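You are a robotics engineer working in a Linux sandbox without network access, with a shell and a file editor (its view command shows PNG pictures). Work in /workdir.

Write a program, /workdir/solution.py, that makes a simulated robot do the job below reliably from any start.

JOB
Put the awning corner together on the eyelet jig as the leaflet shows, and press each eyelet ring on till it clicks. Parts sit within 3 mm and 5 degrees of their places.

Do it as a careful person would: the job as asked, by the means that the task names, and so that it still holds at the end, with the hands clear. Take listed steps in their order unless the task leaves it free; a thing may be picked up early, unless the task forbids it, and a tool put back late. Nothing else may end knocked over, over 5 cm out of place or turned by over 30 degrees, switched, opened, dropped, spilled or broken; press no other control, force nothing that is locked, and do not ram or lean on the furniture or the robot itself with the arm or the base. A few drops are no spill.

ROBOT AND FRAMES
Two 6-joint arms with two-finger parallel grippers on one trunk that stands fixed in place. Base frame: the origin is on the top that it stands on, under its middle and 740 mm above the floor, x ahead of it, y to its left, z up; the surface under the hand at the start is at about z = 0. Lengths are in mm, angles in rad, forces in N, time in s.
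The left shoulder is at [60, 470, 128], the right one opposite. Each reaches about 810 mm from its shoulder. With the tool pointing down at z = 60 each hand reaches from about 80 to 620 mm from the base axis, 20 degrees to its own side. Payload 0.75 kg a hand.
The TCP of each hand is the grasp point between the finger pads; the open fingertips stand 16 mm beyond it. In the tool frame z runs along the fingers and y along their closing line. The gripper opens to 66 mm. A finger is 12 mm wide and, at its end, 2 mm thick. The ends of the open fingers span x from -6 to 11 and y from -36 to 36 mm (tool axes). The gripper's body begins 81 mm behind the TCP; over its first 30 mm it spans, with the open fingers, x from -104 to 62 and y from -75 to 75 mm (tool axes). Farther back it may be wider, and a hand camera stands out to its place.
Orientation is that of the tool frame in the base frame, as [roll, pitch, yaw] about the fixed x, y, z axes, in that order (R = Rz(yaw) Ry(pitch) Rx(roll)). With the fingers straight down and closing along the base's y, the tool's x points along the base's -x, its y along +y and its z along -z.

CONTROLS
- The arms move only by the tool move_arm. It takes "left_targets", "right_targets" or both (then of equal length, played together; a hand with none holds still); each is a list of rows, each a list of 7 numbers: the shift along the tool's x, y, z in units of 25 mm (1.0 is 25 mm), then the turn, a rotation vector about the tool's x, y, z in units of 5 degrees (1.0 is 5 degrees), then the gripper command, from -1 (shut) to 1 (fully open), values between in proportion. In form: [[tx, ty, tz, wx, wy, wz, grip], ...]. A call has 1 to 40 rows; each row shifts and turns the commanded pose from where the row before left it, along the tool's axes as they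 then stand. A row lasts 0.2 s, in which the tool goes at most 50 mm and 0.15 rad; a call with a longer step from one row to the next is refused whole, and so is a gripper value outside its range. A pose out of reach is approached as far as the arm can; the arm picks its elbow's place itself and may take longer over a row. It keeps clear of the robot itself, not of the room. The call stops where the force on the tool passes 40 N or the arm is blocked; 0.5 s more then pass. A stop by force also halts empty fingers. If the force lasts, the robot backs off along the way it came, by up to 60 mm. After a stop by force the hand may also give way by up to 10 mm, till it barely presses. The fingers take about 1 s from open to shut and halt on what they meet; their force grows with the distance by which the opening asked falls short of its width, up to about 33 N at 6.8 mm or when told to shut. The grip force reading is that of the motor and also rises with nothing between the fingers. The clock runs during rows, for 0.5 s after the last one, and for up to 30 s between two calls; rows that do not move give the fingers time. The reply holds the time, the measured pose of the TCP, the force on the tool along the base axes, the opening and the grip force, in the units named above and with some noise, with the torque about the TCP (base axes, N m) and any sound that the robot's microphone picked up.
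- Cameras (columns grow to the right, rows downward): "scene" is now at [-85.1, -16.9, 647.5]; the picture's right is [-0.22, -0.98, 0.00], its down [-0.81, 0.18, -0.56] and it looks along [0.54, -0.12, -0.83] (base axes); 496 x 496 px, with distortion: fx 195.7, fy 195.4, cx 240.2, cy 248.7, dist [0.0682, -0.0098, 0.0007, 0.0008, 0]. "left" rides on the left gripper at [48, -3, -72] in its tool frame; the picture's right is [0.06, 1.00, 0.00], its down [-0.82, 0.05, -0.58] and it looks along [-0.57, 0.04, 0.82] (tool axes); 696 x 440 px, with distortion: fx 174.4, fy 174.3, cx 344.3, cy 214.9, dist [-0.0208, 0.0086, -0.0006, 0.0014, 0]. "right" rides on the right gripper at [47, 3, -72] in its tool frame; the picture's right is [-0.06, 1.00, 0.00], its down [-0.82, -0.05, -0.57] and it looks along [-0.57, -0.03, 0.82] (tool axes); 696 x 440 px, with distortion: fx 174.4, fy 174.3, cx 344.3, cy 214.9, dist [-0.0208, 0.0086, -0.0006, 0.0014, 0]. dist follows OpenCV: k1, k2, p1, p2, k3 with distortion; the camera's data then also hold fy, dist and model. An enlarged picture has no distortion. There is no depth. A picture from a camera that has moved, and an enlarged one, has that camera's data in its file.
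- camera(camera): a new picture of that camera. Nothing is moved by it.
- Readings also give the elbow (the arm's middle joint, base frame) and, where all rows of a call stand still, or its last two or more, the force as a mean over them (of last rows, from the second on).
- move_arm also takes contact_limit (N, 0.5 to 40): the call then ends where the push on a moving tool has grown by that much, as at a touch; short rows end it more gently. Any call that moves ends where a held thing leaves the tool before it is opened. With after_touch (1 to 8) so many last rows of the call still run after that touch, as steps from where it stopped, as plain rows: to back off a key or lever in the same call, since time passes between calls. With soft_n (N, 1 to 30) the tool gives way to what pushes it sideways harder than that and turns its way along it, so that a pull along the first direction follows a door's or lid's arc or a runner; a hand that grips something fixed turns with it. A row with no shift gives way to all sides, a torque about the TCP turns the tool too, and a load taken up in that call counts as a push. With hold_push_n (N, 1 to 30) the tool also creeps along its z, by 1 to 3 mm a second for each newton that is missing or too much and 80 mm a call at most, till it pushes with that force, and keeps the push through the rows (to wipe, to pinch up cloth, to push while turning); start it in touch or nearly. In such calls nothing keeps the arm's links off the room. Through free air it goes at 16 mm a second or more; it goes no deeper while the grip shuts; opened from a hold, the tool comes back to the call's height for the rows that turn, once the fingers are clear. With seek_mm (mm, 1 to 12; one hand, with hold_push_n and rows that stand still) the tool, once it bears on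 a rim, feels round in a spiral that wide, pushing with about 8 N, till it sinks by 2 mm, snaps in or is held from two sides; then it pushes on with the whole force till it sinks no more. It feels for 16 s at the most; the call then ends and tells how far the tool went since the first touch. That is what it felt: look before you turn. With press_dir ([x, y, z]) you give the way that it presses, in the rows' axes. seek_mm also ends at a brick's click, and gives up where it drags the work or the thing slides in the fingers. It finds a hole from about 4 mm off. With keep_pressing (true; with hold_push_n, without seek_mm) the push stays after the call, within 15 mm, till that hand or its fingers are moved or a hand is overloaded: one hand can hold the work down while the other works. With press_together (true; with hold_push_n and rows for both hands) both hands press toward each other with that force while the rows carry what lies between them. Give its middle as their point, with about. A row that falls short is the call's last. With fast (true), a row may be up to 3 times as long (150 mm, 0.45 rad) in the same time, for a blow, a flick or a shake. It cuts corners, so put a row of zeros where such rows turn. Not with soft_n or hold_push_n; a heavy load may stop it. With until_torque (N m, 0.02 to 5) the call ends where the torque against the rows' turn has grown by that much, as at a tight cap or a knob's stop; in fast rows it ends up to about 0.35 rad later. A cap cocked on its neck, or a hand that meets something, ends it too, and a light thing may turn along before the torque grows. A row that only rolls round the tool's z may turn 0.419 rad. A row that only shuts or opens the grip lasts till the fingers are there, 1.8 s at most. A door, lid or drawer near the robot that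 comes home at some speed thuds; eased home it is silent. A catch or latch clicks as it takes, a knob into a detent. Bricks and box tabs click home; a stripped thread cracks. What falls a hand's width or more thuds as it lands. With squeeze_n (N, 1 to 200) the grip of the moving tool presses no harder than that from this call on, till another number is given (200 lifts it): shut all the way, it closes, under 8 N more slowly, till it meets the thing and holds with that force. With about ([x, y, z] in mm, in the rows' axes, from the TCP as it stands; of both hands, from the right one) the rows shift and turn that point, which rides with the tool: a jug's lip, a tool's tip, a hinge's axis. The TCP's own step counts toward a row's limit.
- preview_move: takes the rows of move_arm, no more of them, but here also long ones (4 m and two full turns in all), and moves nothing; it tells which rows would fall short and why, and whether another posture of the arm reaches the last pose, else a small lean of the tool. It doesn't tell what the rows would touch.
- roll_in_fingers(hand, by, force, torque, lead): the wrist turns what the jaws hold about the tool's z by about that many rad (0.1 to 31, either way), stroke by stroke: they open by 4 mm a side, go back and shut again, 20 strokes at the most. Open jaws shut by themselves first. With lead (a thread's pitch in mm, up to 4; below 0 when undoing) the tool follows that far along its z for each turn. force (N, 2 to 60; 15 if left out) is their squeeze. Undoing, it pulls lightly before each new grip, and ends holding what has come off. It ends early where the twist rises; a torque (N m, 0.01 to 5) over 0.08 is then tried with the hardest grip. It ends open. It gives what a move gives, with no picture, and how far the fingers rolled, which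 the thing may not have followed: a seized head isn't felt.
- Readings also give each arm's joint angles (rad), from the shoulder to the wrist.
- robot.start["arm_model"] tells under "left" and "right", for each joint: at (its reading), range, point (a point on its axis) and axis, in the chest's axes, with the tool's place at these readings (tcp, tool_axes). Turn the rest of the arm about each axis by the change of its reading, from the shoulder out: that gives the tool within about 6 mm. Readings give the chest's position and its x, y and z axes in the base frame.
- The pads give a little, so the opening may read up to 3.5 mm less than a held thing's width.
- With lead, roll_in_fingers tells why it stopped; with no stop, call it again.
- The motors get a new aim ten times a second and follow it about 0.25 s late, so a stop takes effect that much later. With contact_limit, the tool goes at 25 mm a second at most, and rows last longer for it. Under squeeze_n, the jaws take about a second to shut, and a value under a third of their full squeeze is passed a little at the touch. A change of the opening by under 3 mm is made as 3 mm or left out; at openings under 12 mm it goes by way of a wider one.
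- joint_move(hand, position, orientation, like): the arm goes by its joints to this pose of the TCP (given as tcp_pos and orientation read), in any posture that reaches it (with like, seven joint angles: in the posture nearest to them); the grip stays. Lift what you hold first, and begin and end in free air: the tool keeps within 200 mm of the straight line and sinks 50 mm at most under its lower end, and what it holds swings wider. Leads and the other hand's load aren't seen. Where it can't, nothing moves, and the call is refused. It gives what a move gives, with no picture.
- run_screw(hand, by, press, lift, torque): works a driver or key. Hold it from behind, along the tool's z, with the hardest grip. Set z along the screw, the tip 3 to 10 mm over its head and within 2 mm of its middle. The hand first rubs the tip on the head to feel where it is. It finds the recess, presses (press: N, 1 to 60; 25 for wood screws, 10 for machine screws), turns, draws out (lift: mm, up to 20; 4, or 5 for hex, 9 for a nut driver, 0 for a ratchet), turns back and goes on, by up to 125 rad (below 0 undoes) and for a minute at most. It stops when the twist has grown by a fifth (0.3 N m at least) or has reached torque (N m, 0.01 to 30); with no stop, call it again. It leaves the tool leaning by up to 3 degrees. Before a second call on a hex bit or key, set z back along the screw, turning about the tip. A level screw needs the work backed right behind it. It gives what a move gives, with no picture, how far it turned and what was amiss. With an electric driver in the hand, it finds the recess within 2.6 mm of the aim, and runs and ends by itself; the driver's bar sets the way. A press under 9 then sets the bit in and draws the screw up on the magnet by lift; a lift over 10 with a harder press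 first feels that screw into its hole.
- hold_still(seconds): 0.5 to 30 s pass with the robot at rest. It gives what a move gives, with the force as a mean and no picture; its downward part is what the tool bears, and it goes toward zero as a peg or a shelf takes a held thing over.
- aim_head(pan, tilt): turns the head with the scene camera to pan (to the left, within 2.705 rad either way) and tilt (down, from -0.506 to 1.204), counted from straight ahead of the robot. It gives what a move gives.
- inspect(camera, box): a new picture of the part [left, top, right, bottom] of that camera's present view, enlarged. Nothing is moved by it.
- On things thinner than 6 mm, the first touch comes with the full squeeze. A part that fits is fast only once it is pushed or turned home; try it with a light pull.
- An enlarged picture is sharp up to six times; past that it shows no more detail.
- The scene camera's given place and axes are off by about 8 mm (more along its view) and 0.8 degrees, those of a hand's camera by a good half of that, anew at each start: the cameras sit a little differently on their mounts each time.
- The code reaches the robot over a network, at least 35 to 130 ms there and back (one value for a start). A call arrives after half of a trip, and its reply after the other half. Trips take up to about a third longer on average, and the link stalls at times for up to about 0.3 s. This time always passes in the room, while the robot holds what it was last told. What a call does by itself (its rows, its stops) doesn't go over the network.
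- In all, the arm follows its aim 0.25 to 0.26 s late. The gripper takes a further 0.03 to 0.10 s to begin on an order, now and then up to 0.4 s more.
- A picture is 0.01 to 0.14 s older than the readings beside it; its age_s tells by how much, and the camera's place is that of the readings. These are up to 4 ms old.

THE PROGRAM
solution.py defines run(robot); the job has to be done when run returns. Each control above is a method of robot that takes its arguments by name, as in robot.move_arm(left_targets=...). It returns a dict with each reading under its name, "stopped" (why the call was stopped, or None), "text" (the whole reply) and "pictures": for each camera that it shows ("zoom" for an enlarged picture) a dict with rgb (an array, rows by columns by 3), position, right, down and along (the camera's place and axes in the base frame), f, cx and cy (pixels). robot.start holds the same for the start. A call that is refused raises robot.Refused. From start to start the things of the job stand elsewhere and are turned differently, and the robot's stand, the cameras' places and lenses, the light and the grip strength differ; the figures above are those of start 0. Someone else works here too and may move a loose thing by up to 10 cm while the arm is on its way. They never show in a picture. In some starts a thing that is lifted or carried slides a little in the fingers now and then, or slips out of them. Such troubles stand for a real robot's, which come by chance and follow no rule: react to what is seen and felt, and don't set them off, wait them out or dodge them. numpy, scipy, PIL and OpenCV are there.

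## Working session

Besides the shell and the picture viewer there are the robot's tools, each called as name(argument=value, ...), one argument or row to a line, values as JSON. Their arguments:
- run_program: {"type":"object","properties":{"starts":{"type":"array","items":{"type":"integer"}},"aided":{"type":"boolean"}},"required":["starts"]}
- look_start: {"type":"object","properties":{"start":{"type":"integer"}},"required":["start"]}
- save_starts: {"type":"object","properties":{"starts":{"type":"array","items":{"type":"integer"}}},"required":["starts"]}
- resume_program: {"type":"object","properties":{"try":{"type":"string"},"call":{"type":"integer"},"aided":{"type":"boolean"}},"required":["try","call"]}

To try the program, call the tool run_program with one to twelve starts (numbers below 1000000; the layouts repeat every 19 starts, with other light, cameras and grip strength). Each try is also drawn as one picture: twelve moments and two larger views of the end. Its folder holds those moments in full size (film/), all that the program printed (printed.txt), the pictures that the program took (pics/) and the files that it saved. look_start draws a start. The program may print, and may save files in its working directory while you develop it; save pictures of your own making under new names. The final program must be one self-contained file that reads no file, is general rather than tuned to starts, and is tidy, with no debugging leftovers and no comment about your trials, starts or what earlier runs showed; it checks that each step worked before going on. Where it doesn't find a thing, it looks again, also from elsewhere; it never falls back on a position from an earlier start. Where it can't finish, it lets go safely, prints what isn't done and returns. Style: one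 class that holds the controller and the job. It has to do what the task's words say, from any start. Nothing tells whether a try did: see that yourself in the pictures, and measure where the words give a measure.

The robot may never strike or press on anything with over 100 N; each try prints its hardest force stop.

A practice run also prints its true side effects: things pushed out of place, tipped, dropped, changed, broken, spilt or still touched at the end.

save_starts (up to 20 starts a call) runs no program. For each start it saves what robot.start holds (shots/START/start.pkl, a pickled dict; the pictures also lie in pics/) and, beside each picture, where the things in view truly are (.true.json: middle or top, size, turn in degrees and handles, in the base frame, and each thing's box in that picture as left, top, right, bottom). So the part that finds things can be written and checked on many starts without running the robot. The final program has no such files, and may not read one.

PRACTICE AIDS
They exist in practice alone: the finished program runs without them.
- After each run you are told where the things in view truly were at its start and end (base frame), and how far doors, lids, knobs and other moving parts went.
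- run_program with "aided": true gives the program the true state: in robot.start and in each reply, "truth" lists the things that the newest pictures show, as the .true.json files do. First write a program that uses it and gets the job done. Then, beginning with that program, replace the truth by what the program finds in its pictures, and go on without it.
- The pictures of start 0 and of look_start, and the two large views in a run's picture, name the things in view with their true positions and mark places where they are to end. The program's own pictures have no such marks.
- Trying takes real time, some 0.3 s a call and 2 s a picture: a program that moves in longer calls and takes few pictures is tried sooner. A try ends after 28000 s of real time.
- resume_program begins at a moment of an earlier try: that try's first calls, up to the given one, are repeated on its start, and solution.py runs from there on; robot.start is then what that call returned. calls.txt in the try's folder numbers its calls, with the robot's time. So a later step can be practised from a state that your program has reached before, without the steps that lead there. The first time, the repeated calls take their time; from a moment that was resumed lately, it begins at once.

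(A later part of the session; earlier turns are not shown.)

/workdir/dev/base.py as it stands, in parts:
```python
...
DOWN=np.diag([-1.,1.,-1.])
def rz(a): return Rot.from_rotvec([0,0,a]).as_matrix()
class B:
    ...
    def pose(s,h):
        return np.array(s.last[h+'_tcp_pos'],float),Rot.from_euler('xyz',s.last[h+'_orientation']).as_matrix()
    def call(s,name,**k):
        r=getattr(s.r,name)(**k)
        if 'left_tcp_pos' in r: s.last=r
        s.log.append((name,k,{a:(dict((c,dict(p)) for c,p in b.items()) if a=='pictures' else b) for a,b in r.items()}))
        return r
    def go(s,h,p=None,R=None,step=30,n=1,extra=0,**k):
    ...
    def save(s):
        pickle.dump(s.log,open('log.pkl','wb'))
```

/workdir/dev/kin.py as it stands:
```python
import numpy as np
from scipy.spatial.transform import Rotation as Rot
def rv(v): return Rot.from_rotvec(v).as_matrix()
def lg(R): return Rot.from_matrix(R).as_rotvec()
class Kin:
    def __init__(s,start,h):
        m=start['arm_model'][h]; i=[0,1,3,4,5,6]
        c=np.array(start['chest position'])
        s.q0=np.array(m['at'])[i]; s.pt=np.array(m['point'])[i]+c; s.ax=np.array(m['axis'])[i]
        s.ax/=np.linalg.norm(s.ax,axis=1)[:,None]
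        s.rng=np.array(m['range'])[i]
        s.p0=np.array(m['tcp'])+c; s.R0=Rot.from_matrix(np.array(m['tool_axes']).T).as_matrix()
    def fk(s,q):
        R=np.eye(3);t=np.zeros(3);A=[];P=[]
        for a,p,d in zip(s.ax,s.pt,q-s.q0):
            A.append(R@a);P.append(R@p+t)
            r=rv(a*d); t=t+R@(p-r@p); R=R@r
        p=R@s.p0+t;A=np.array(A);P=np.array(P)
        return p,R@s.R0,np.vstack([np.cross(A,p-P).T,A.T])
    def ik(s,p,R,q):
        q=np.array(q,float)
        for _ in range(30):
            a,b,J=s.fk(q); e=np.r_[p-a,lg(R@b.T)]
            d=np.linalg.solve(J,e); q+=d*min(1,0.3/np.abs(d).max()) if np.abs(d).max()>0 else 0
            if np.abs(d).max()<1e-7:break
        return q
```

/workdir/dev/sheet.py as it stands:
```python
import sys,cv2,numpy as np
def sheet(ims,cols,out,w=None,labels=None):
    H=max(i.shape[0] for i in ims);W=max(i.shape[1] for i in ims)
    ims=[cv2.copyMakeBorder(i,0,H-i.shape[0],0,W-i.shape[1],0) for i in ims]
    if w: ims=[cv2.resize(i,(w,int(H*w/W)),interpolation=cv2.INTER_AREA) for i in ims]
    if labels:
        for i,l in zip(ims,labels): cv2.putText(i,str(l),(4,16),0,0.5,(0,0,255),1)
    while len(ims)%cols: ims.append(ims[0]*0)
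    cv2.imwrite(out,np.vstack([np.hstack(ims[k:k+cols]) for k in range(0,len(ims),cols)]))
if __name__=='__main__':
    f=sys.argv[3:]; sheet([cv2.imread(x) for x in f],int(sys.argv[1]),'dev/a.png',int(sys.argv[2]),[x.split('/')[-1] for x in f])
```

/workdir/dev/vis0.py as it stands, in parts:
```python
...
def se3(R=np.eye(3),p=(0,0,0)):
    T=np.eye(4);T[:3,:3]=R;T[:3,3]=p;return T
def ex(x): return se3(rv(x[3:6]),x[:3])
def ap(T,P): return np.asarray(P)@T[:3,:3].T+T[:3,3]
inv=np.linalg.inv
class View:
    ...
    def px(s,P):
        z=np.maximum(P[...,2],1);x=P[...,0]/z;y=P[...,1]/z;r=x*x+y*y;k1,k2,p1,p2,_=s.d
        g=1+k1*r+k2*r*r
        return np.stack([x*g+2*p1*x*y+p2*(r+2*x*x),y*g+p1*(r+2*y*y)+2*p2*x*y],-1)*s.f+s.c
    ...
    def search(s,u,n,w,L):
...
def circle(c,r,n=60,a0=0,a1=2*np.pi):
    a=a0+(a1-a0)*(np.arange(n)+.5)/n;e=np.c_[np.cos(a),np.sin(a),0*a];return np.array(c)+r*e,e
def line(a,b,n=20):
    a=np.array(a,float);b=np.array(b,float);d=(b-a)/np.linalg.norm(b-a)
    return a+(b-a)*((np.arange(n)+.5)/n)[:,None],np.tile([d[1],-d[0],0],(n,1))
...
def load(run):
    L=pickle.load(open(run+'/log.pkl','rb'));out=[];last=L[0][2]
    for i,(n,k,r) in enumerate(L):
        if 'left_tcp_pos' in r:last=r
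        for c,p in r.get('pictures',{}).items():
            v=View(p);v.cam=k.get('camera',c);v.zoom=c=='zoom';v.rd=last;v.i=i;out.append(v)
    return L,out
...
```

```bash
cd /workdir; python3 - <<'E'
import pickle
L=pickle.load(open('runs/006_start4/log.pkl','rb'))
print(len(L[11][1]['right_targets']),L[11][2]['text']);print([k for k in L[11][2]]);print(L[12][2].keys())
t=0
for i,(n,k,r) in enumerate(L):
    if n=='move_arm':
        rows=len(list(k.values())[0]);print((i,rows,round(r['time_s']-t-rows*.2,1)),end=' ');t=r['time_s']
E
```

```text
7 time_s: 12.9
left_tcp_pos: [249.7, 336.1, 345.1]
left_orientation: [3.133, -0.014, 3.14]
left_contact_force: [-0.2, 1.0, -0.6]
left_torque: [-0.06, -0.01, 0.01]
left_finger_gap: 65.9
left_gripper_force: 0.0
left_joint angles: [0.613, -0.333, 0.0, 1.515, 0.002, 1.977, 0.611]
left_elbow: [26.0, 494.1, 431.0]
right_tcp_pos: [333.1, -1.9, 193.9]
right_orientation: [-3.126, 0.007, -3.138]
right_contact_force: [-1.3, -3.7, -1.8]
right_torque: [0.06, 0.02, 0.04]
right_finger_gap: 65.9
right_gripper_force: 0.1
right_joint angles: [1.047, 0.871, 0.0, 0.295, -0.014, 1.984, 1.037]
right_elbow: [194.2, -238.0, 276.0]
right hand out of reach, approached as far as the arm can: row 5 (row 5: the arm is stretched; short by 4.0 mm and 0.0 rad)
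right joints allow a turn about the tool's z of: [1.92, -4.014]
chest position: [0.1, 0.1, 128.1]
chest axes: [[1.0, 0.0, 0.0], [0.0, 1.0, 0.0], [0.0, 0.0, 1.0]]
head pan, tilt: [0.016, 1.012]
['stopped', 'text', 'time_s', 'left_tcp_pos', 'left_orientation', 'left_contact_force', 'left_torque', 'left_finger_gap', 'left_gripper_force', 'left_joint angles', 'left_elbow', 'right_tcp_pos', 'right_orientation', 'right_contact_force', 'right_torque', 'right_finger_gap', 'right_gripper_force', 'right_joint angles', 'right_elbow', 'right hand out of reach, approached as far as the arm can', "right joints allow a turn about the tool's z of", 'chest position', 'chest axes', 'head pan, tilt', 'pictures']
dict_keys(['stopped', 'text', 'taken', 'pictures'])
(1, 9, 0.6) (3, 5, 0.6) (5, 8, 0.6) (7, 9, 0.6) (9, 10, 0.7) (11, 7, 0.2) (13, 8, 0.6) (15, 14, 0.6) (17, 8, 0.6) (19, 26, 0.7) (21, 15, 0.6) (24, 5, 0.6) (27, 8, 0.7) (28, 4, 0.6) (31, 7, 0.6) (34, 5, 0.7) (35, 10, 0.6) (36, 11, 0.5) (38, 4, 0.6) (40, 8, 0.7) (42, 9, 0.6) (44, 8, 0.6) (46, 10, 0.7) (48, 8, 0.6) (50, 14, 0.6) (52, 8, 0.6) (54, 26, 0.6) (56, 14, 0.6) (57, 4, 0.6) (60, 8, 0.7) (63, 6, 0.8) (64, 7, 0.5) (65, 8, 0.6) (68, 6, 0.7) 
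```

```bash
cd /workdir; cat > dev/e4.py <<'E'
def run(robot):
    b=B(robot);out={}
    import builtins
    for h,p in (('right',[280,-20,110]),('left',[300,250,110])):
        K=Kin(robot.start,h)
        o='left' if h=='right' else 'right'
        b.go(o,[300,330 if o=='left' else -330,230],DOWN)
        b.go(h,[p[0],p[1],180],DOWN)
        b.call('joint_move',hand=h,position=p,orientation=[np.pi,0,np.pi]);b.cmd[h]=(np.array(p,float),DOWN)
        def q(): return K.ik(*b.pose(h),np.array(b.last[h+'_joint angles'])[[0,1,3,4,5,6]])
        c0=K.ik(*b.cmd[h],q());rec=[]
        for js in ((0,3),(1,5),(2,),(4,)):
            for a in list(range(0,40,5))+list(range(40,-40,-5))+list(range(-40,41,5))+[0]:
                c=c0.copy();c[list(js)]+=a/1000
                b.go(h,*K.fk(c)[:2]);rec.append((js,c,q(),b.last[h+'_contact_force']))
        out[h]=rec
    pickle.dump(out,open('hy.pkl','wb'))
E
cat dev/kin.py dev/base.py dev/e4.py > solution.py
```

```text
(no output)
```

run_program(
  starts=[4,9],
)

```text
start 4: the program ran to its end; ended at 270 s after 342 calls; force stops 0; side effects: none; picture: runs/007_start4/film.png
truly, at the start (base frame, mm): canvas corner patch middle [430.0, 387.0, 16.0], turned -83.0 degrees; leather wear strip middle [270.0, -298.0, 16.0], turned -120.0 degrees; eyelet barrel middle [304.0, 210.0, 9.0], turned -61.0 degrees; eyelet barrel middle [170.0, 168.0, 9.0], turned 23.0 degrees; eyelet barrel middle [273.0, 407.0, 9.0], turned -19.0 degrees; eyelet ring middle [432.0, -106.0, 4.0], turned -132.0 degrees; eyelet ring middle [148.0, -7.0, 4.0], turned -173.0 degrees; eyelet ring middle [179.0, -125.0, 4.0], turned 57.0 degrees; batten rest middle [270.0, -300.0, 7.0], turned -120.0 degrees; batten rest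 middle [432.0, 385.0, 7.0], turned -83.0 degrees
truly, at the end (base frame, mm): canvas corner patch middle [430.0, 387.0, 16.0], turned -83.0 degrees; leather wear strip middle [270.0, -298.0, 16.0], turned -120.0 degrees; eyelet barrel middle [304.0, 210.0, 9.0], turned -61.0 degrees; eyelet barrel middle [170.0, 168.0, 9.0], turned 23.0 degrees; eyelet barrel middle [273.0, 407.0, 9.0], turned -19.0 degrees; eyelet ring middle [432.0, -106.0, 4.0], turned -132.0 degrees; eyelet ring middle [148.0, -7.0, 4.0], turned -173.0 degrees; eyelet ring middle [179.0, -125.0, 4.0], turned 57.0 degrees; batten rest middle [432.0, 385.0, 7.0], turned -83.0 degrees; batten rest middle [270.0, -300.0, 7.0], turned -120.0 degrees; leaflet middle [601.0, 26.0, 133.0], turned -86.0 degrees
 gap 65.9 0.0 t 254.8 None []
323 left cmd [304.4 245.9 110.1] err [-3.4  3.1 -6.8] rot [1.07 1.04 0.09] F [-0.4, 0.4, -0.4] gap 65.9 0.0 t 255.5 None []
324 left cmd [305.2 245.3 110.1] err [-4.1  3.7 -6.8] rot [1.26 1.25 0.09] F [-1.7, 2.0, -0.5] gap 65.9 0.0 t 256.3 None []
325 left cmd [305.9 244.6 110.2] err [-2.8  2.6 -6.6] rot [0.83 0.89 0.09] F [0.9, -0.3, -0.5] gap 65.9 0.0 t 257.0 None []
326 left cmd [305.2 245.3 110.1] err [-2.1  1.9 -6.5] rot [0.63 0.68 0.09] F [1.0, -1.2, 0.7] gap 65.9 0.1 t 257.8 None []
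327 left cmd [304.4 245.9 110.1] err [-2.5  2.6 -6.5] rot [0.9  0.87 0.09] F [0.9, -0.1, 0.2] gap 65.9 0.0 t 258.6 None []
328 left cmd [303.7 246.6 110.1] err [-1.8  1.9 -6.5] rot [0.7  0.66 0.09] F [-0.2, -1.0, -0.8] gap 65.9 0.1 t 259.3 None []
329 left cmd [302.9 247.3 110. ] err [-2.1  2.1 -6.5] rot [0.8  0.73 0.09] F [0.4, 0.1, -0.2] gap 65.9 0.0 t 260.1 None []
330 left cmd [302.2 248.  110. ] err [-2.4  2.3 -6.4] rot [0.79 0.81 0.09] F [0.7, 0.0, 0.2] gap 65.9 0.1 t 260.8 None []
331 left cmd [301.5 248.6 110. ] err [-1.7  1.7 -6.3] rot [0.59 0.59 0.09] F [-0.2, 0.2, -0.1] gap 65.9 0.0 t 261.6 None []
332 left cmd [300.7 249.3 110. ] err [-1.9  1.7 -6.3] rot [0.57 0.61 0.09] F [-0.1, -1.1, -0.5] gap 65.9 0.0 t 262.4 None []
333 left cmd [300. 250. 110.] err [-2.2  2.  -6.4] rot [0.72 0.8  0.09] F [-0.1, -0.3, -1.2] gap 65.9 0.0 t 263.1 None []
334 left cmd [299.3 250.7 110. ] err [-2.9  2.6 -6.1] rot [0.81 0.88 0.08] F [0.0, 0.1, -0.1] gap 65.9 0.0 t 263.9 None []
335 left cmd [298.5 251.4 110. ] err [-2.1  1.9 -6.1] rot [0.68 0.72 0.08] F [0.2, -0.1, -0.3] gap 65.9 0.1 t 264.6 None []
336 left cmd [297.8 252.  110. ] err [-2.2  1.9 -6.1] rot [0.71 0.8  0.08] F [-0.7, 0.2, -1.0] gap 65.9 0.0 t 265.4 None []
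337 left cmd [297.1 252.7 110. ] err [-2.5  2.  -5.9] rot [0.75 0.76 0.07] F [-0.3, -0.6, 0.1] gap 65.9 0.2 t 266.1 None []
338 left cmd [296.3 253.4 110.1] err [-1.7  1.3 -6. ] rot [0.56 0.55 0.07] F [0.2, -1.1, 0.2] gap 65.9 0.0 t 266.9 None []
339 left cmd [295.6 254.1 110.1] err [-1.7  1.3 -6.2] rot [0.53 0.51 0.07] F [0.5, -0.4, -1.2] gap 65.9 0.0 t 267.6 None []
340 left cmd [294.8 254.7 110.1] err [-1.4  1.6 -6.2] rot [0.51 0.53 0.06] F [0.4, -0.5, -0.8] gap 65.9 0.1 t 268.4 None []
341 left cmd [294.1 255.4 110.2] err [-1.7  1.2 -6.1] rot [0.43 0.6  0.05] F [0.9, -1.5, -0.5] gap 65.9 0.1 t 269.1 None []
342 left cmd [300. 250. 110.] err [-3.1  2.5 -6.2] rot [0.78 1.03 0.08] F [0.0, -0.7, -0.9] gap 65.9 0.1 t 269.9 None []

start 9: the program ran to its end; ended at 281 s after 342 calls; force stops 0; side effects: none; picture: runs/007_start9/film.png
truly, at the start (base frame, mm): canvas corner patch middle [348.0, 243.0, 16.0], turned -96.0 degrees; leather wear strip middle [349.0, -351.0, 16.0], turned -88.0 degrees; eyelet barrel middle [94.0, 38.0, 9.0], turned -132.0 degrees; eyelet barrel middle [341.0, 90.0, 9.0], turned 165.0 degrees; eyelet barrel middle [413.0, 55.0, 9.0], turned 115.0 degrees; eyelet ring middle [412.0, -207.0, 4.0], turned -113.0 degrees; eyelet ring middle [284.0, -216.0, 4.0], turned -48.0 degrees; eyelet ring middle [408.0, -22.0, 4.0], turned -90.0 degrees; batten rest middle [349.0, 242.0, 7.0], turned -96.0 degrees; leaflet middle [561.0, -50.0, 133.0], turned -90.0 degrees; batten rest middle [351.0, -352.0, 7.0], turned -88.0 degrees
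truly, at the end (base frame, mm): canvas corner patch middle [348.0, 243.0, 16.0], turned -96.0 degrees; leather wear strip middle [349.0, -351.0, 16.0], turned -88.0 degrees; eyelet barrel middle [94.0, 38.0, 9.0], turned -132.0 degrees; eyelet barrel middle [341.0, 90.0, 9.0], turned 165.0 degrees; eyelet barrel middle [413.0, 55.0, 9.0], turned 115.0 degrees; eyelet ring middle [412.0, -207.0, 4.0], turned -113.0 degrees; eyelet ring middle [284.0, -216.0, 4.0], turned -48.0 degrees; eyelet ring middle [408.0, -22.0, 4.0], turned -90.0 degrees; batten rest middle [349.0, 242.0, 7.0], turned -96.0 degrees; batten rest middle [351.0, -352.0, 7.0], turned -88.0 degrees; leaflet middle [561.0, -50.0, 133.0], turned -90.0 degrees
6.  110.1] err [-3.4  4.  -6.9] rot [ 1.25  1.04 -0.2 ] F [-1.3, 1.9, -1.0] gap 66.0 0.1 t 265.9 None []
324 left cmd [305.2 245.3 110.1] err [-2.5  2.7 -6.7] rot [ 0.98  0.9  -0.09] F [0.4, -1.2, 0.0] gap 66.0 0.0 t 266.8 None []
325 left cmd [305.9 244.6 110.2] err [-3.2  3.3 -6.7] rot [ 1.06  1.12 -0.09] F [-0.2, 0.0, -0.5] gap 66.0 0.0 t 267.6 None []
326 left cmd [305.2 245.3 110.1] err [-2.5  2.6 -6.6] rot [ 0.86  0.79 -0.09] F [0.8, 0.1, -1.0] gap 66.0 0.1 t 268.4 None []
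327 left cmd [304.4 246.  110.1] err [-3.2  3.2 -6.5] rot [ 1.07  1.04 -0.09] F [-1.8, 1.8, -0.2] gap 66.0 0.1 t 269.2 None []
328 left cmd [303.7 246.6 110.1] err [-2.4  2.5 -6.4] rot [ 0.88  0.77 -0.09] F [0.0, 1.0, 0.0] gap 66.0 0.0 t 270.0 None []
329 left cmd [302.9 247.3 110. ] err [-2.2  2.3 -6.3] rot [ 0.8   0.73 -0.09] F [-0.6, 1.2, 0.1] gap 66.0 0.1 t 270.8 None []
330 left cmd [302.2 248.  110. ] err [-1.9  1.7 -6.4] rot [ 0.67  0.63 -0.09] F [0.3, 0.1, 0.6] gap 66.0 0.1 t 271.6 None []
331 left cmd [301.5 248.7 110. ] err [-1.9  1.9 -6.3] rot [ 0.65  0.59 -0.09] F [0.4, 0.3, 0.2] gap 66.0 0.0 t 272.4 None []
332 left cmd [300.7 249.3 110. ] err [-2.1  2.2 -6.3] rot [ 0.8   0.73 -0.09] F [-0.3, -0.2, -0.5] gap 66.0 0.1 t 273.2 None []
333 left cmd [300. 250. 110.] err [-1.9  1.9 -6.2] rot [ 0.66  0.63 -0.09] F [-1.3, -0.2, 0.1] gap 66.0 0.0 t 274.0 None []
334 left cmd [299.3 250.7 110. ] err [-1.7  1.6 -6.2] rot [ 0.59  0.59 -0.1 ] F [0.6, -0.5, -0.3] gap 66.0 0.1 t 274.8 None []
335 left cmd [298.5 251.3 110. ] err [-1.8  1.9 -6.3] rot [ 0.68  0.67 -0.1 ] F [-0.4, -0.3, 0.4] gap 66.0 0.0 t 275.6 None []
336 left cmd [297.8 252.  110. ] err [-2.   1.9 -6.1] rot [ 0.71  0.68 -0.11] F [1.3, -0.5, -0.2] gap 66.0 0.1 t 276.4 None []
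337 left cmd [297.1 252.7 110. ] err [-2.2  2.  -6.3] rot [ 0.75  0.76 -0.11] F [-0.5, 0.5, -0.5] gap 66.0 0.1 t 277.2 None []
338 left cmd [296.3 253.4 110.1] err [-1.5  1.4 -6.4] rot [ 0.56  0.55 -0.11] F [1.5, -0.4, 0.0] gap 66.0 0.0 t 278.0 None []
339 left cmd [295.6 254.  110.1] err [-1.8  1.8 -6.1] rot [ 0.65  0.51 -0.12] F [0.6, -0.6, -0.7] gap 66.0 0.1 t 278.8 None []
340 left cmd [294.8 254.7 110.1] err [-1.7  1.8 -6. ] rot [ 0.63  0.64 -0.13] F [1.0, -0.3, -0.4] gap 66.0 0.0 t 279.6 None []
341 left cmd [294.1 255.4 110.2] err [-2.   1.9 -6.2] rot [ 0.66  0.72 -0.14] F [1.1, 0.2, 0.1] gap 66.0 0.1 t 280.4 None []
342 left cmd [300. 250. 110.] err [-3.2  2.9 -6.2] rot [ 1.01  0.97 -0.21] F [-0.4, 0.2, 0.0] gap 66.0 0.1 t 281.2 None []
```

```bash
cd /workdir; cat > dev/p1.py <<'E'
import pickle,numpy as np,cv2,sys
sys.path.insert(0,'dev');from sheet import sheet
ims=[];lab=[]
for run in('007_start4','007_start9'):
    o=pickle.load(open(f'runs/{run}/hy.pkl','rb'))
    for h,rec in o.items():
        for j in range(6):
            r=[x for x in rec if j in x[0]];c=np.array([x[1][j] for x in r])*1000;q=np.array([x[2][j] for x in r])*1000
            im=np.full((280,280,3),255,np.uint8)
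            for g in range(-60,61,10): cv2.line(im,(0,140-g*3),(280,140-g*3),(220,220,220) if g else (100,100,100))
            pts=np.c_[140+(c-c[0])*3,140-(q-c)*3].astype(np.int32)
            cv2.polylines(im,[pts],False,(200,0,0),1,cv2.LINE_AA)
            for p in pts:cv2.circle(im,tuple(p.tolist()),2,(0,0,200),-1)
            ims.append(im);lab.append(f'{run[-1]} {h} j{j+1}')
sheet(ims,6,'dev/a.png',None,lab)
E
python3 dev/p1.py
```

```text
(no output)
```

View /workdir/dev/a.png

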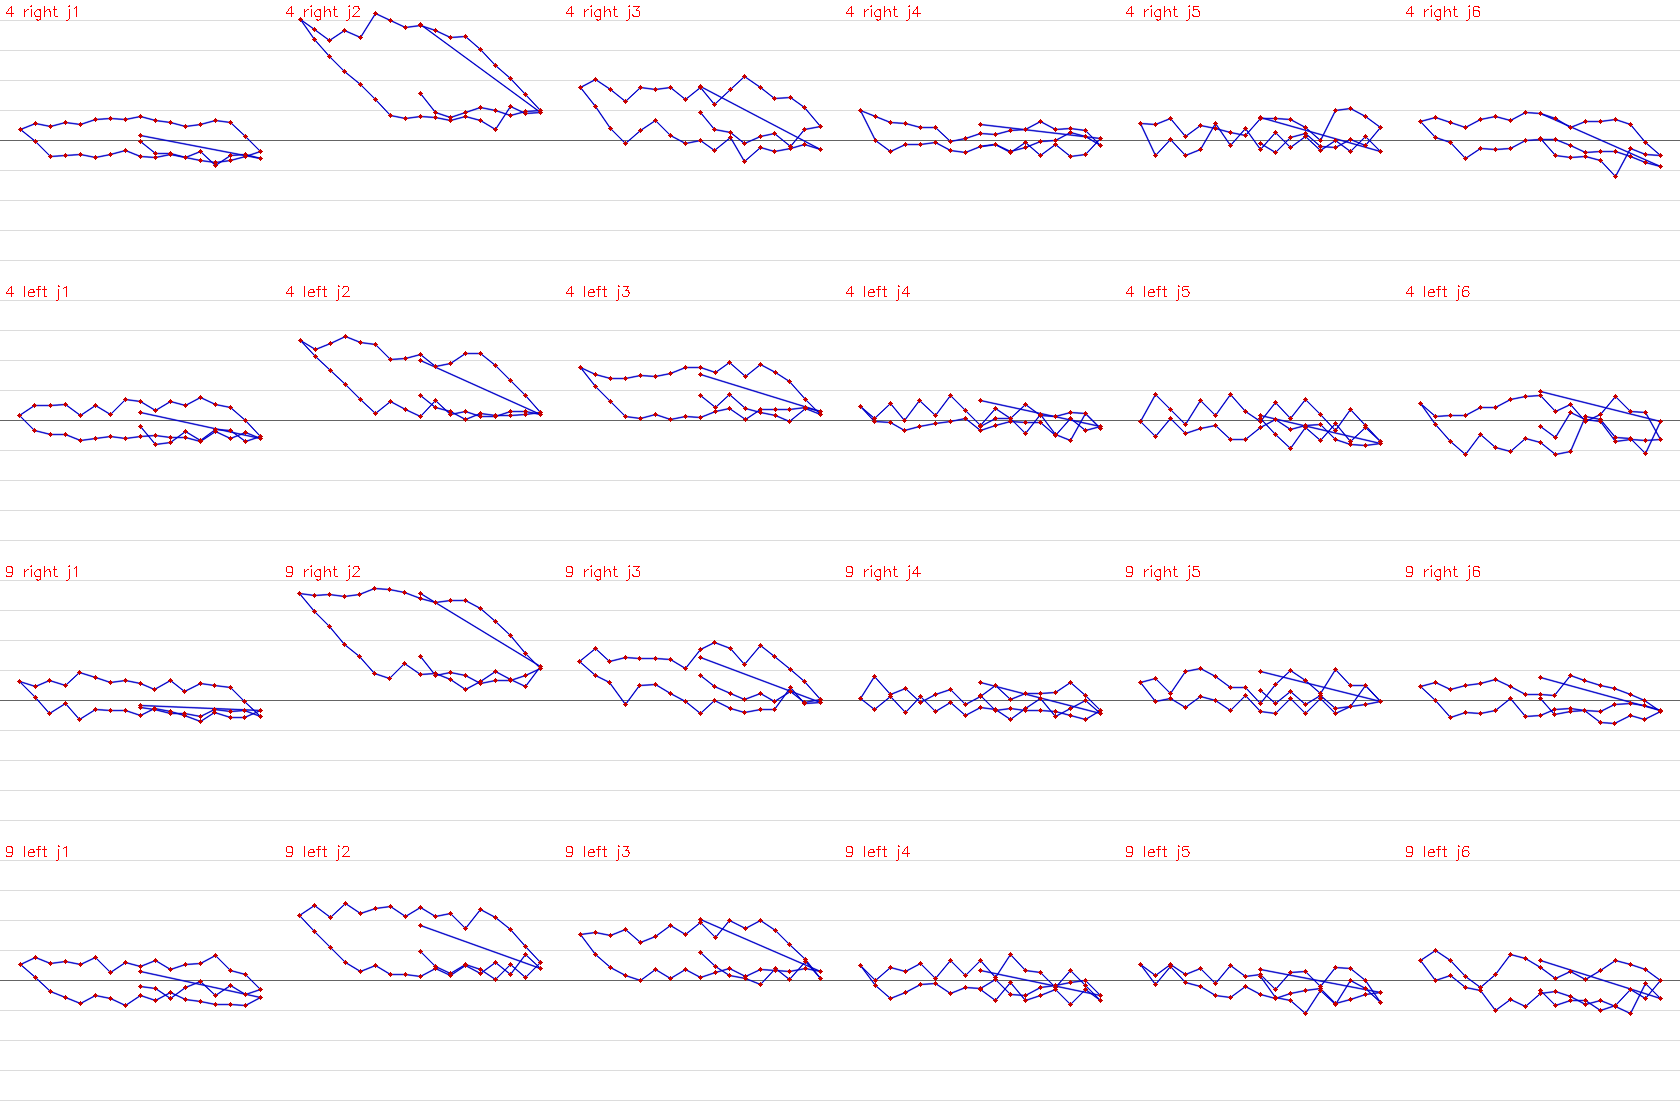

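```bash
cd /workdir; cat > dev/e5.py <<'E'
def run(robot):
    b=B(robot)
    import io,contextlib
    with contextlib.redirect_stdout(io.StringIO()):
        def ry(a): return Rot.from_rotvec([0,np.radians(a),0]).as_matrix()
        b.go('right',[200,-150,160],DOWN,extra=2)
        b.call('aim_head',pan=-0.3,tilt=1.0)
        for g in (1,0,-0.9):
            b.grip['right']=g;b.go('right',extra=3)
            b.call('inspect',camera='right',box=[260,140,440,254])
        b.grip['right']=1
        b.go('left',[200,200,250],DOWN)
        b.go('left',[200,130,190],rz(-np.pi/2)@ry(-50)@DOWN,extra=2)
        for yaw in (0,90,-90):
            b.go('right',[200,-150,160],rz(np.radians(yaw))@DOWN,extra=2)
            b.call('inspect',camera='left',box=[200,60,500,250])
        b.go('right',[200,-150,160],DOWN,extra=2)
        b.call('inspect',camera='left',box=[290,130,410,206])
        b.call('camera',camera='scene')
    b.save()
E
cat dev/kin.py dev/base.py dev/e5.py > solution.py
```

```text
(no output)
```

run_program(
  starts=[4],
)

```text
start 4: the program ran to its end; ended at 32 s after 19 calls; force stops 0; side effects: none; picture: runs/008_start4/film.png
truly, at the start (base frame, mm): canvas corner patch middle [430.0, 387.0, 16.0], turned -83.0 degrees; leather wear strip middle [270.0, -298.0, 16.0], turned -120.0 degrees; eyelet barrel middle [304.0, 210.0, 9.0], turned -61.0 degrees; eyelet barrel middle [170.0, 168.0, 9.0], turned 23.0 degrees; eyelet barrel middle [273.0, 407.0, 9.0], turned -19.0 degrees; eyelet ring middle [432.0, -106.0, 4.0], turned -132.0 degrees; eyelet ring middle [148.0, -7.0, 4.0], turned -173.0 degrees; eyelet ring middle [179.0, -125.0, 4.0], turned 57.0 degrees; batten rest middle [270.0, -300.0, 7.0], turned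 -120.0 degrees; batten rest middle [432.0, 385.0, 7.0], turned -83.0 degrees
truly, at the end (base frame, mm): canvas corner patch middle [430.0, 387.0, 16.0], turned -83.0 degrees; leather wear strip middle [270.0, -298.0, 16.0], turned -120.0 degrees; eyelet barrel middle [304.0, 210.0, 9.0], turned -61.0 degrees; eyelet barrel middle [170.0, 168.0, 9.0], turned 23.0 degrees; eyelet barrel middle [273.0, 407.0, 9.0], turned -19.0 degrees; eyelet ring middle [432.0, -106.0, 4.0], turned -132.0 degrees; eyelet ring middle [148.0, -7.0, 4.0], turned -173.0 degrees; eyelet ring middle [179.0, -125.0, 4.0], turned 57.0 degrees; batten rest middle [270.0, -300.0, 7.0], turned -120.0 degrees; batten rest middle [432.0, 385.0, 7.0], turned -83.0 degrees; leaflet middle [601.0, 26.0, 133.0], turned -86.0 degrees
```

```bash
cd /workdir; d=$(ls -d runs/* | tail -1); python3 dev/sheet.py 2 696 $(ls $d/pics/*.png | grep -v 000_); python3 -c "
import cv2,numpy as np
i=cv2.imread('dev/a.png');cv2.imwrite('dev/a.png',(255*(i/255)**0.6).astype(np.uint8))"
```

```text
(no output)
```

View /workdir/dev/a.png

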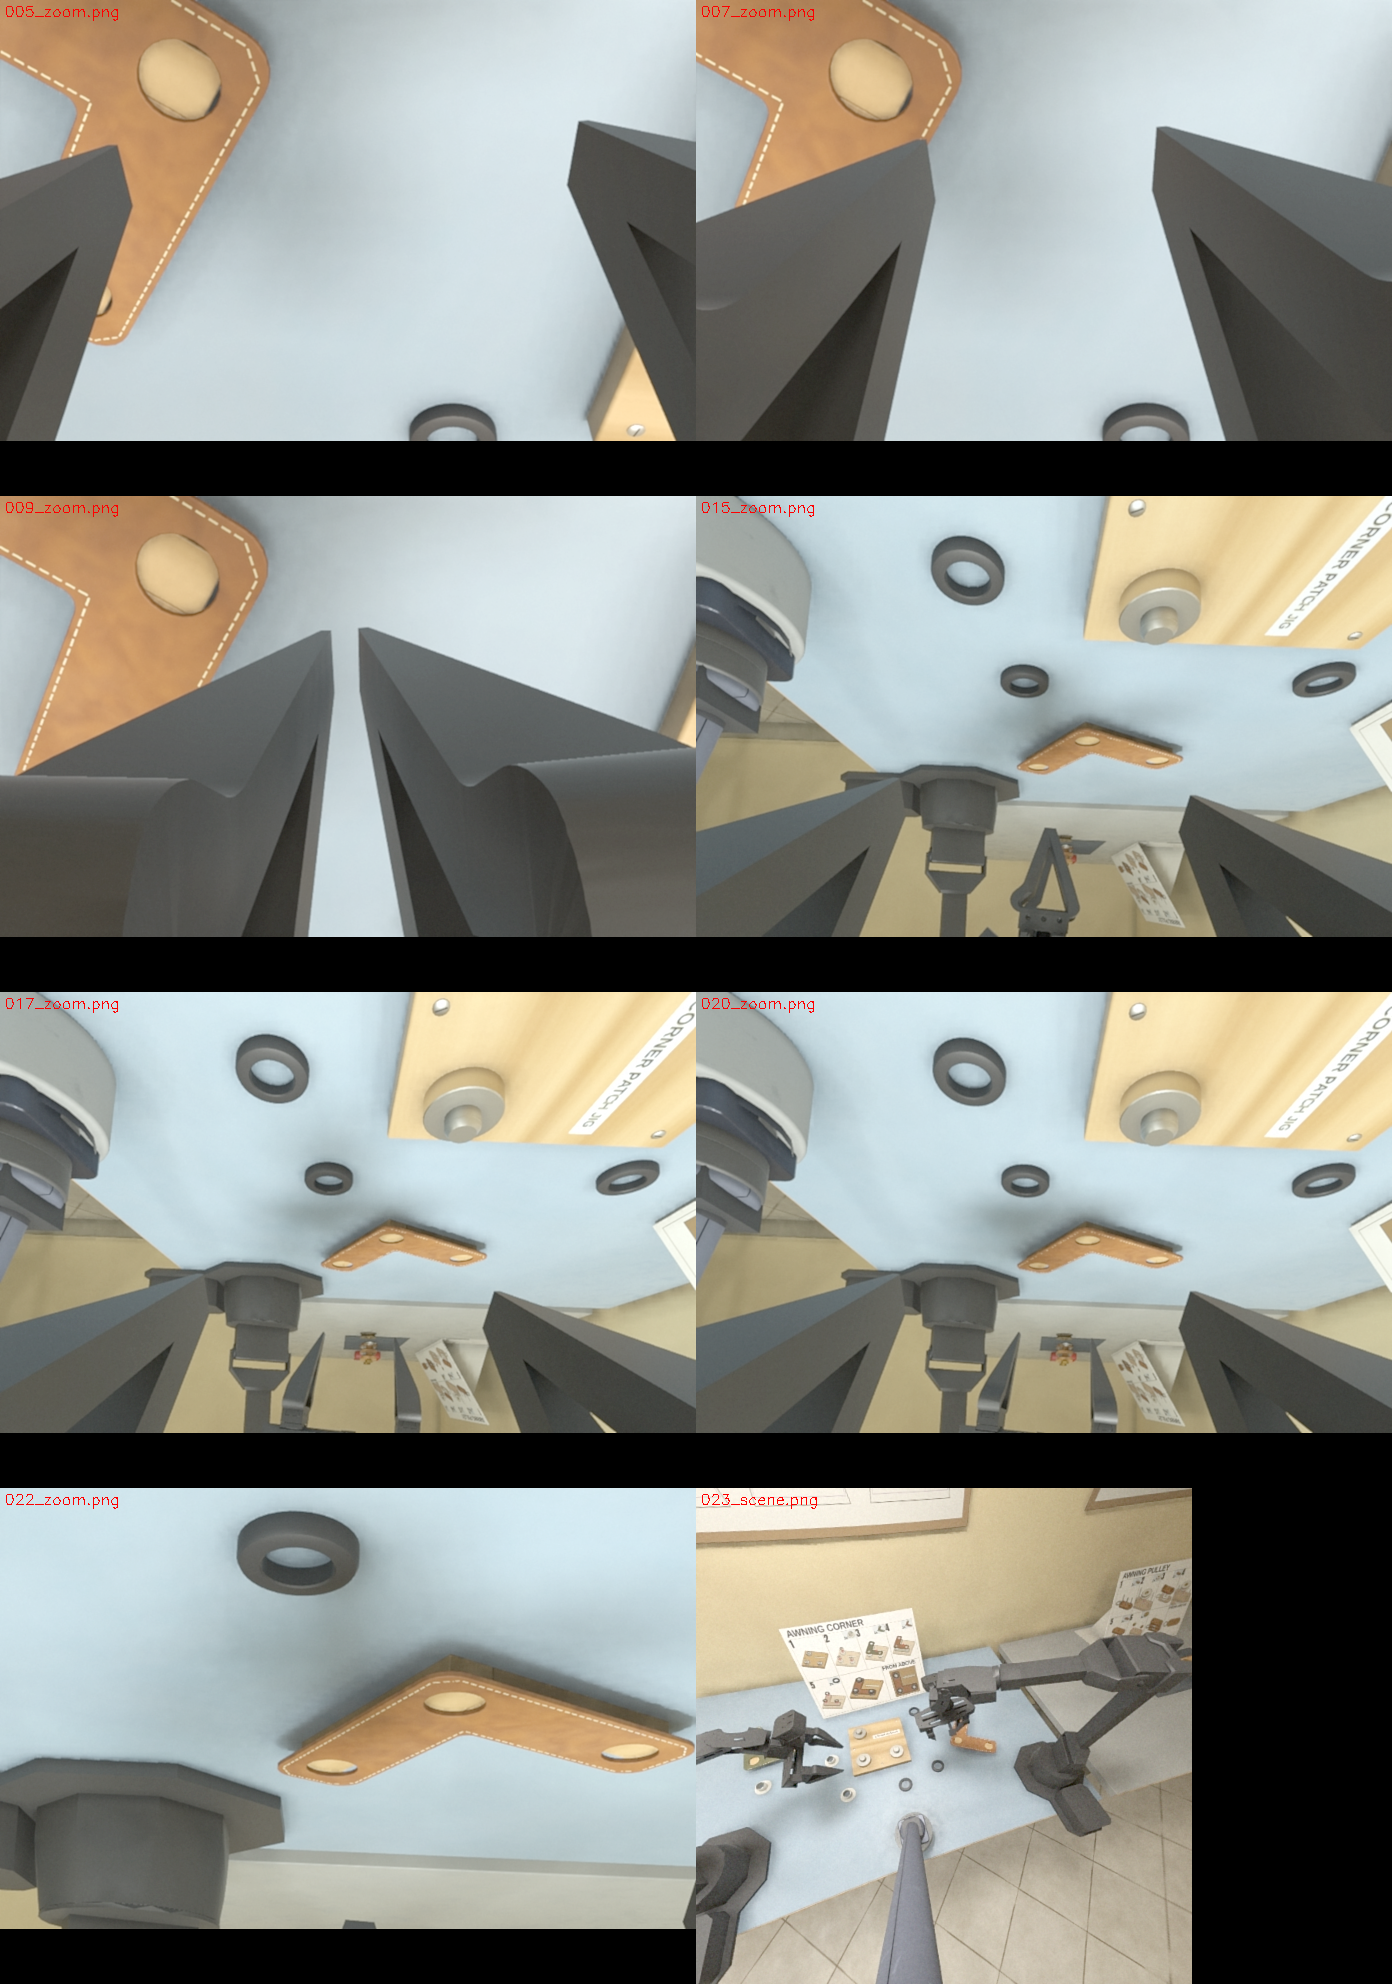

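```bash
cd /workdir; cat > dev/m9.py <<'E'
import sys,json;sys.path.insert(0,'dev')
from vis0 import *;from sheet import sheet
np.set_printoptions(precision=2,suppress=True,linewidth=200)
def tool(rd,h): return se3(Rot.from_euler('xyz',rd[h+'_orientation']).as_matrix(),rd[h+'_tcp_pos'])
def lines(s,gap):
    xa,xb,za,zb,xc,xd,yd,t=s;out=[]
    for sg in(-1,1):
        y=sg*gap/2
        out+=[((xa,y,za),(xb,y,zb),6,.15,.85),((xb,y,zb),(xc,y,-14),14,.06,1),((xa,y+sg*t,za),(xd,y+sg*yd,-14),14,.08,1)]
    P=np.vstack([np.array(a)+np.outer(np.linspace(u,w,n),np.subtract(b,a)) for a,b,n,u,w in out])
    D=np.vstack([np.tile(np.subtract(b,a),(n,1)) for a,b,n,u,w in out]);return P,D
def meas(v,T,s,gap,L):
    P,D=lines(s,gap);u=v.px(ap(T,P));t=v.px(ap(T,P+.01*D))-u;t/=np.linalg.norm(t,axis=1)[:,None]
    n=t[:,::-1]*[1,-1]*np.repeat([1,1,-1,-1,-1,1],[6,14,14]*2)[:,None]
    off,g=v.search(u,n,np.ones((len(u),3))/3,L);H,W=v.img.shape[:2]
    return u+n*off[:,None],n,(g>.05)&(u[:,0]>2)&(u[:,0]<W-3)&(u[:,1]>2)&(u[:,1]<H-3)
from scipy.optimize import least_squares
L,V=load('runs/008_start4');Z=[v for v in V if v.zoom][:3]
T=inv(Z[0].T)@tool(Z[0].rd,'right')
for a,b in(((117,146),(579,122)),((132,205),(568,185))):
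    r=least_squares(lambda x:np.r_[Z[0].px(ap(T,x-[0,33,0]))-a,Z[0].px(ap(T,x+[0,33,0]))-b],[0,0,16.]);print(r.x,r.fun)
S=np.array([5,-5,16,16,-12,14,9,1.5]);data=[]
for st in range(19):
    d=pickle.load(open(f'shots/{st}/start.pkl','rb'))
    for h in('left','right'):
        v=View(d['pictures'][h]);T=inv(v.T)@tool(d,h)
        dk=(v.rgb.max(2)<75);c=[]
        nl,lab=cv2.connectedComponents(cv2.morphologyEx(dk.astype(np.uint8),cv2.MORPH_OPEN,np.ones((2,2))))
        for l in(lab[330,100],lab[330,600]):
            yy,xx=np.nonzero(lab[:300]==l);m=(xx>230)&(xx<350) if not c else (xx>350)&(xx<470);k=np.argmin(np.where(m,yy,999));c.append((xx[k],yy[k]))
        r=least_squares(lambda x:(v.px(ap(T,np.array([[5,-33.7,16],[5,33.7,16]])+x))-c).ravel(),[0,0,0.])
        if np.abs(r.x).max()<12 and r.cost<5:data.append([v,T,np.r_[r.x,0,0,0],d[h+'_finger_gap'],st,h])
print(len(data),np.mean([d[2] for d in data],0),np.std([d[2] for d in data],0))
for Lr in(8,6,4,3,2,2):
    M=[meas(d[0],d[1]@ex(d[2]),S,d[3],Lr) for d in data]
    def res(x):
        o=[]
        for k,(d,m) in enumerate(zip(data,M)):
            e=x[8+6*k:14+6*k];o+=[((d[0].px(ap(d[1]@ex(e),lines(x[:8],d[3])[0]))-m[0])*m[1]).sum(1)*m[2]/.3,e/[4,4,4,.008,.008,.008]]
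        return np.concatenate(o+[(x[:8]-[5,-5,16,16,-12,14,9,1.5])/5,[(x[2]-x[3])*10]])
    x=np.r_[S,np.concatenate([d[2] for d in data])];n=len(res(x));sp=np.zeros((n,len(x)));sp[:,:8]=1
    for k in range(len(data)):sp[74*k:74*k+74,8+6*k:14+6*k]=1
    r=least_squares(res,x,jac_sparsity=sp,loss='cauchy',f_scale=Lr/2,x_scale='jac',max_nfev=25);S=r.x[:8]
    for k,d in enumerate(data):d[2]=r.x[8+6*k:14+6*k]
    print(S,np.median(np.abs(r.fun))*.3)
print(np.mean([d[2] for d in data],0),np.std([d[2] for d in data],0),np.degrees(np.std([d[2][3:] for d in data],0)))
for d in data:
    if d[4]==4:print(d[5],d[2])
ims=[]
for d in data[:8]:
    im=cv2.resize(d[0].rgb[...,::-1],None,fx=3,fy=3,interpolation=cv2.INTER_CUBIC)
    for q in d[0].px(ap(d[1]@ex(d[2]),lines(S,d[3])[0])):cv2.circle(im,tuple(np.round(q*3+1).astype(int).tolist()),1,(0,0,255),-1)
    ims.append(im[450:780,630:1470])
sheet(ims,2,'dev/a.png')
E
time python3 dev/m9.py
```

```text
[10.97  2.43 18.43] [ 0.08  1.37 -0.08 -1.34]
[ 1.21  2.35 18.56] [ 0.11  1.93 -0.1  -1.88]
23 [ 2.64  0.19 -1.78  0.    0.    0.  ] [3.86 2.64 3.04 0.   0.   0.  ]
[ 5.   -4.65 17.87 17.73 -9.82 13.88  7.91  1.85] 0.09678209077820488
[ 5.02 -4.77 17.84 17.83 -9.96 13.9   7.95  1.86] 0.07442176669249025
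[ 5.05 -4.75 17.81 17.83 -9.95 13.89  7.95  1.84] 0.0661433793786345
[ 5.07 -4.75 17.81 17.83 -9.95 13.89  7.94  1.81] 0.06253120730129011
[ 5.08 -4.74 17.81 17.83 -9.95 13.88  7.94  1.79] 0.06104852191491576
[ 5.09 -4.74 17.81 17.83 -9.95 13.88  7.94  1.77] 0.05805880000712729
[ 2.67  0.58 -1.34 -0.    0.   -0.  ] [3.63 2.45 2.99 0.01 0.01 0.01] [0.51 0.63 0.36]
real	0m9.948s
user	0m9.571s
sys	0m0.392s
```

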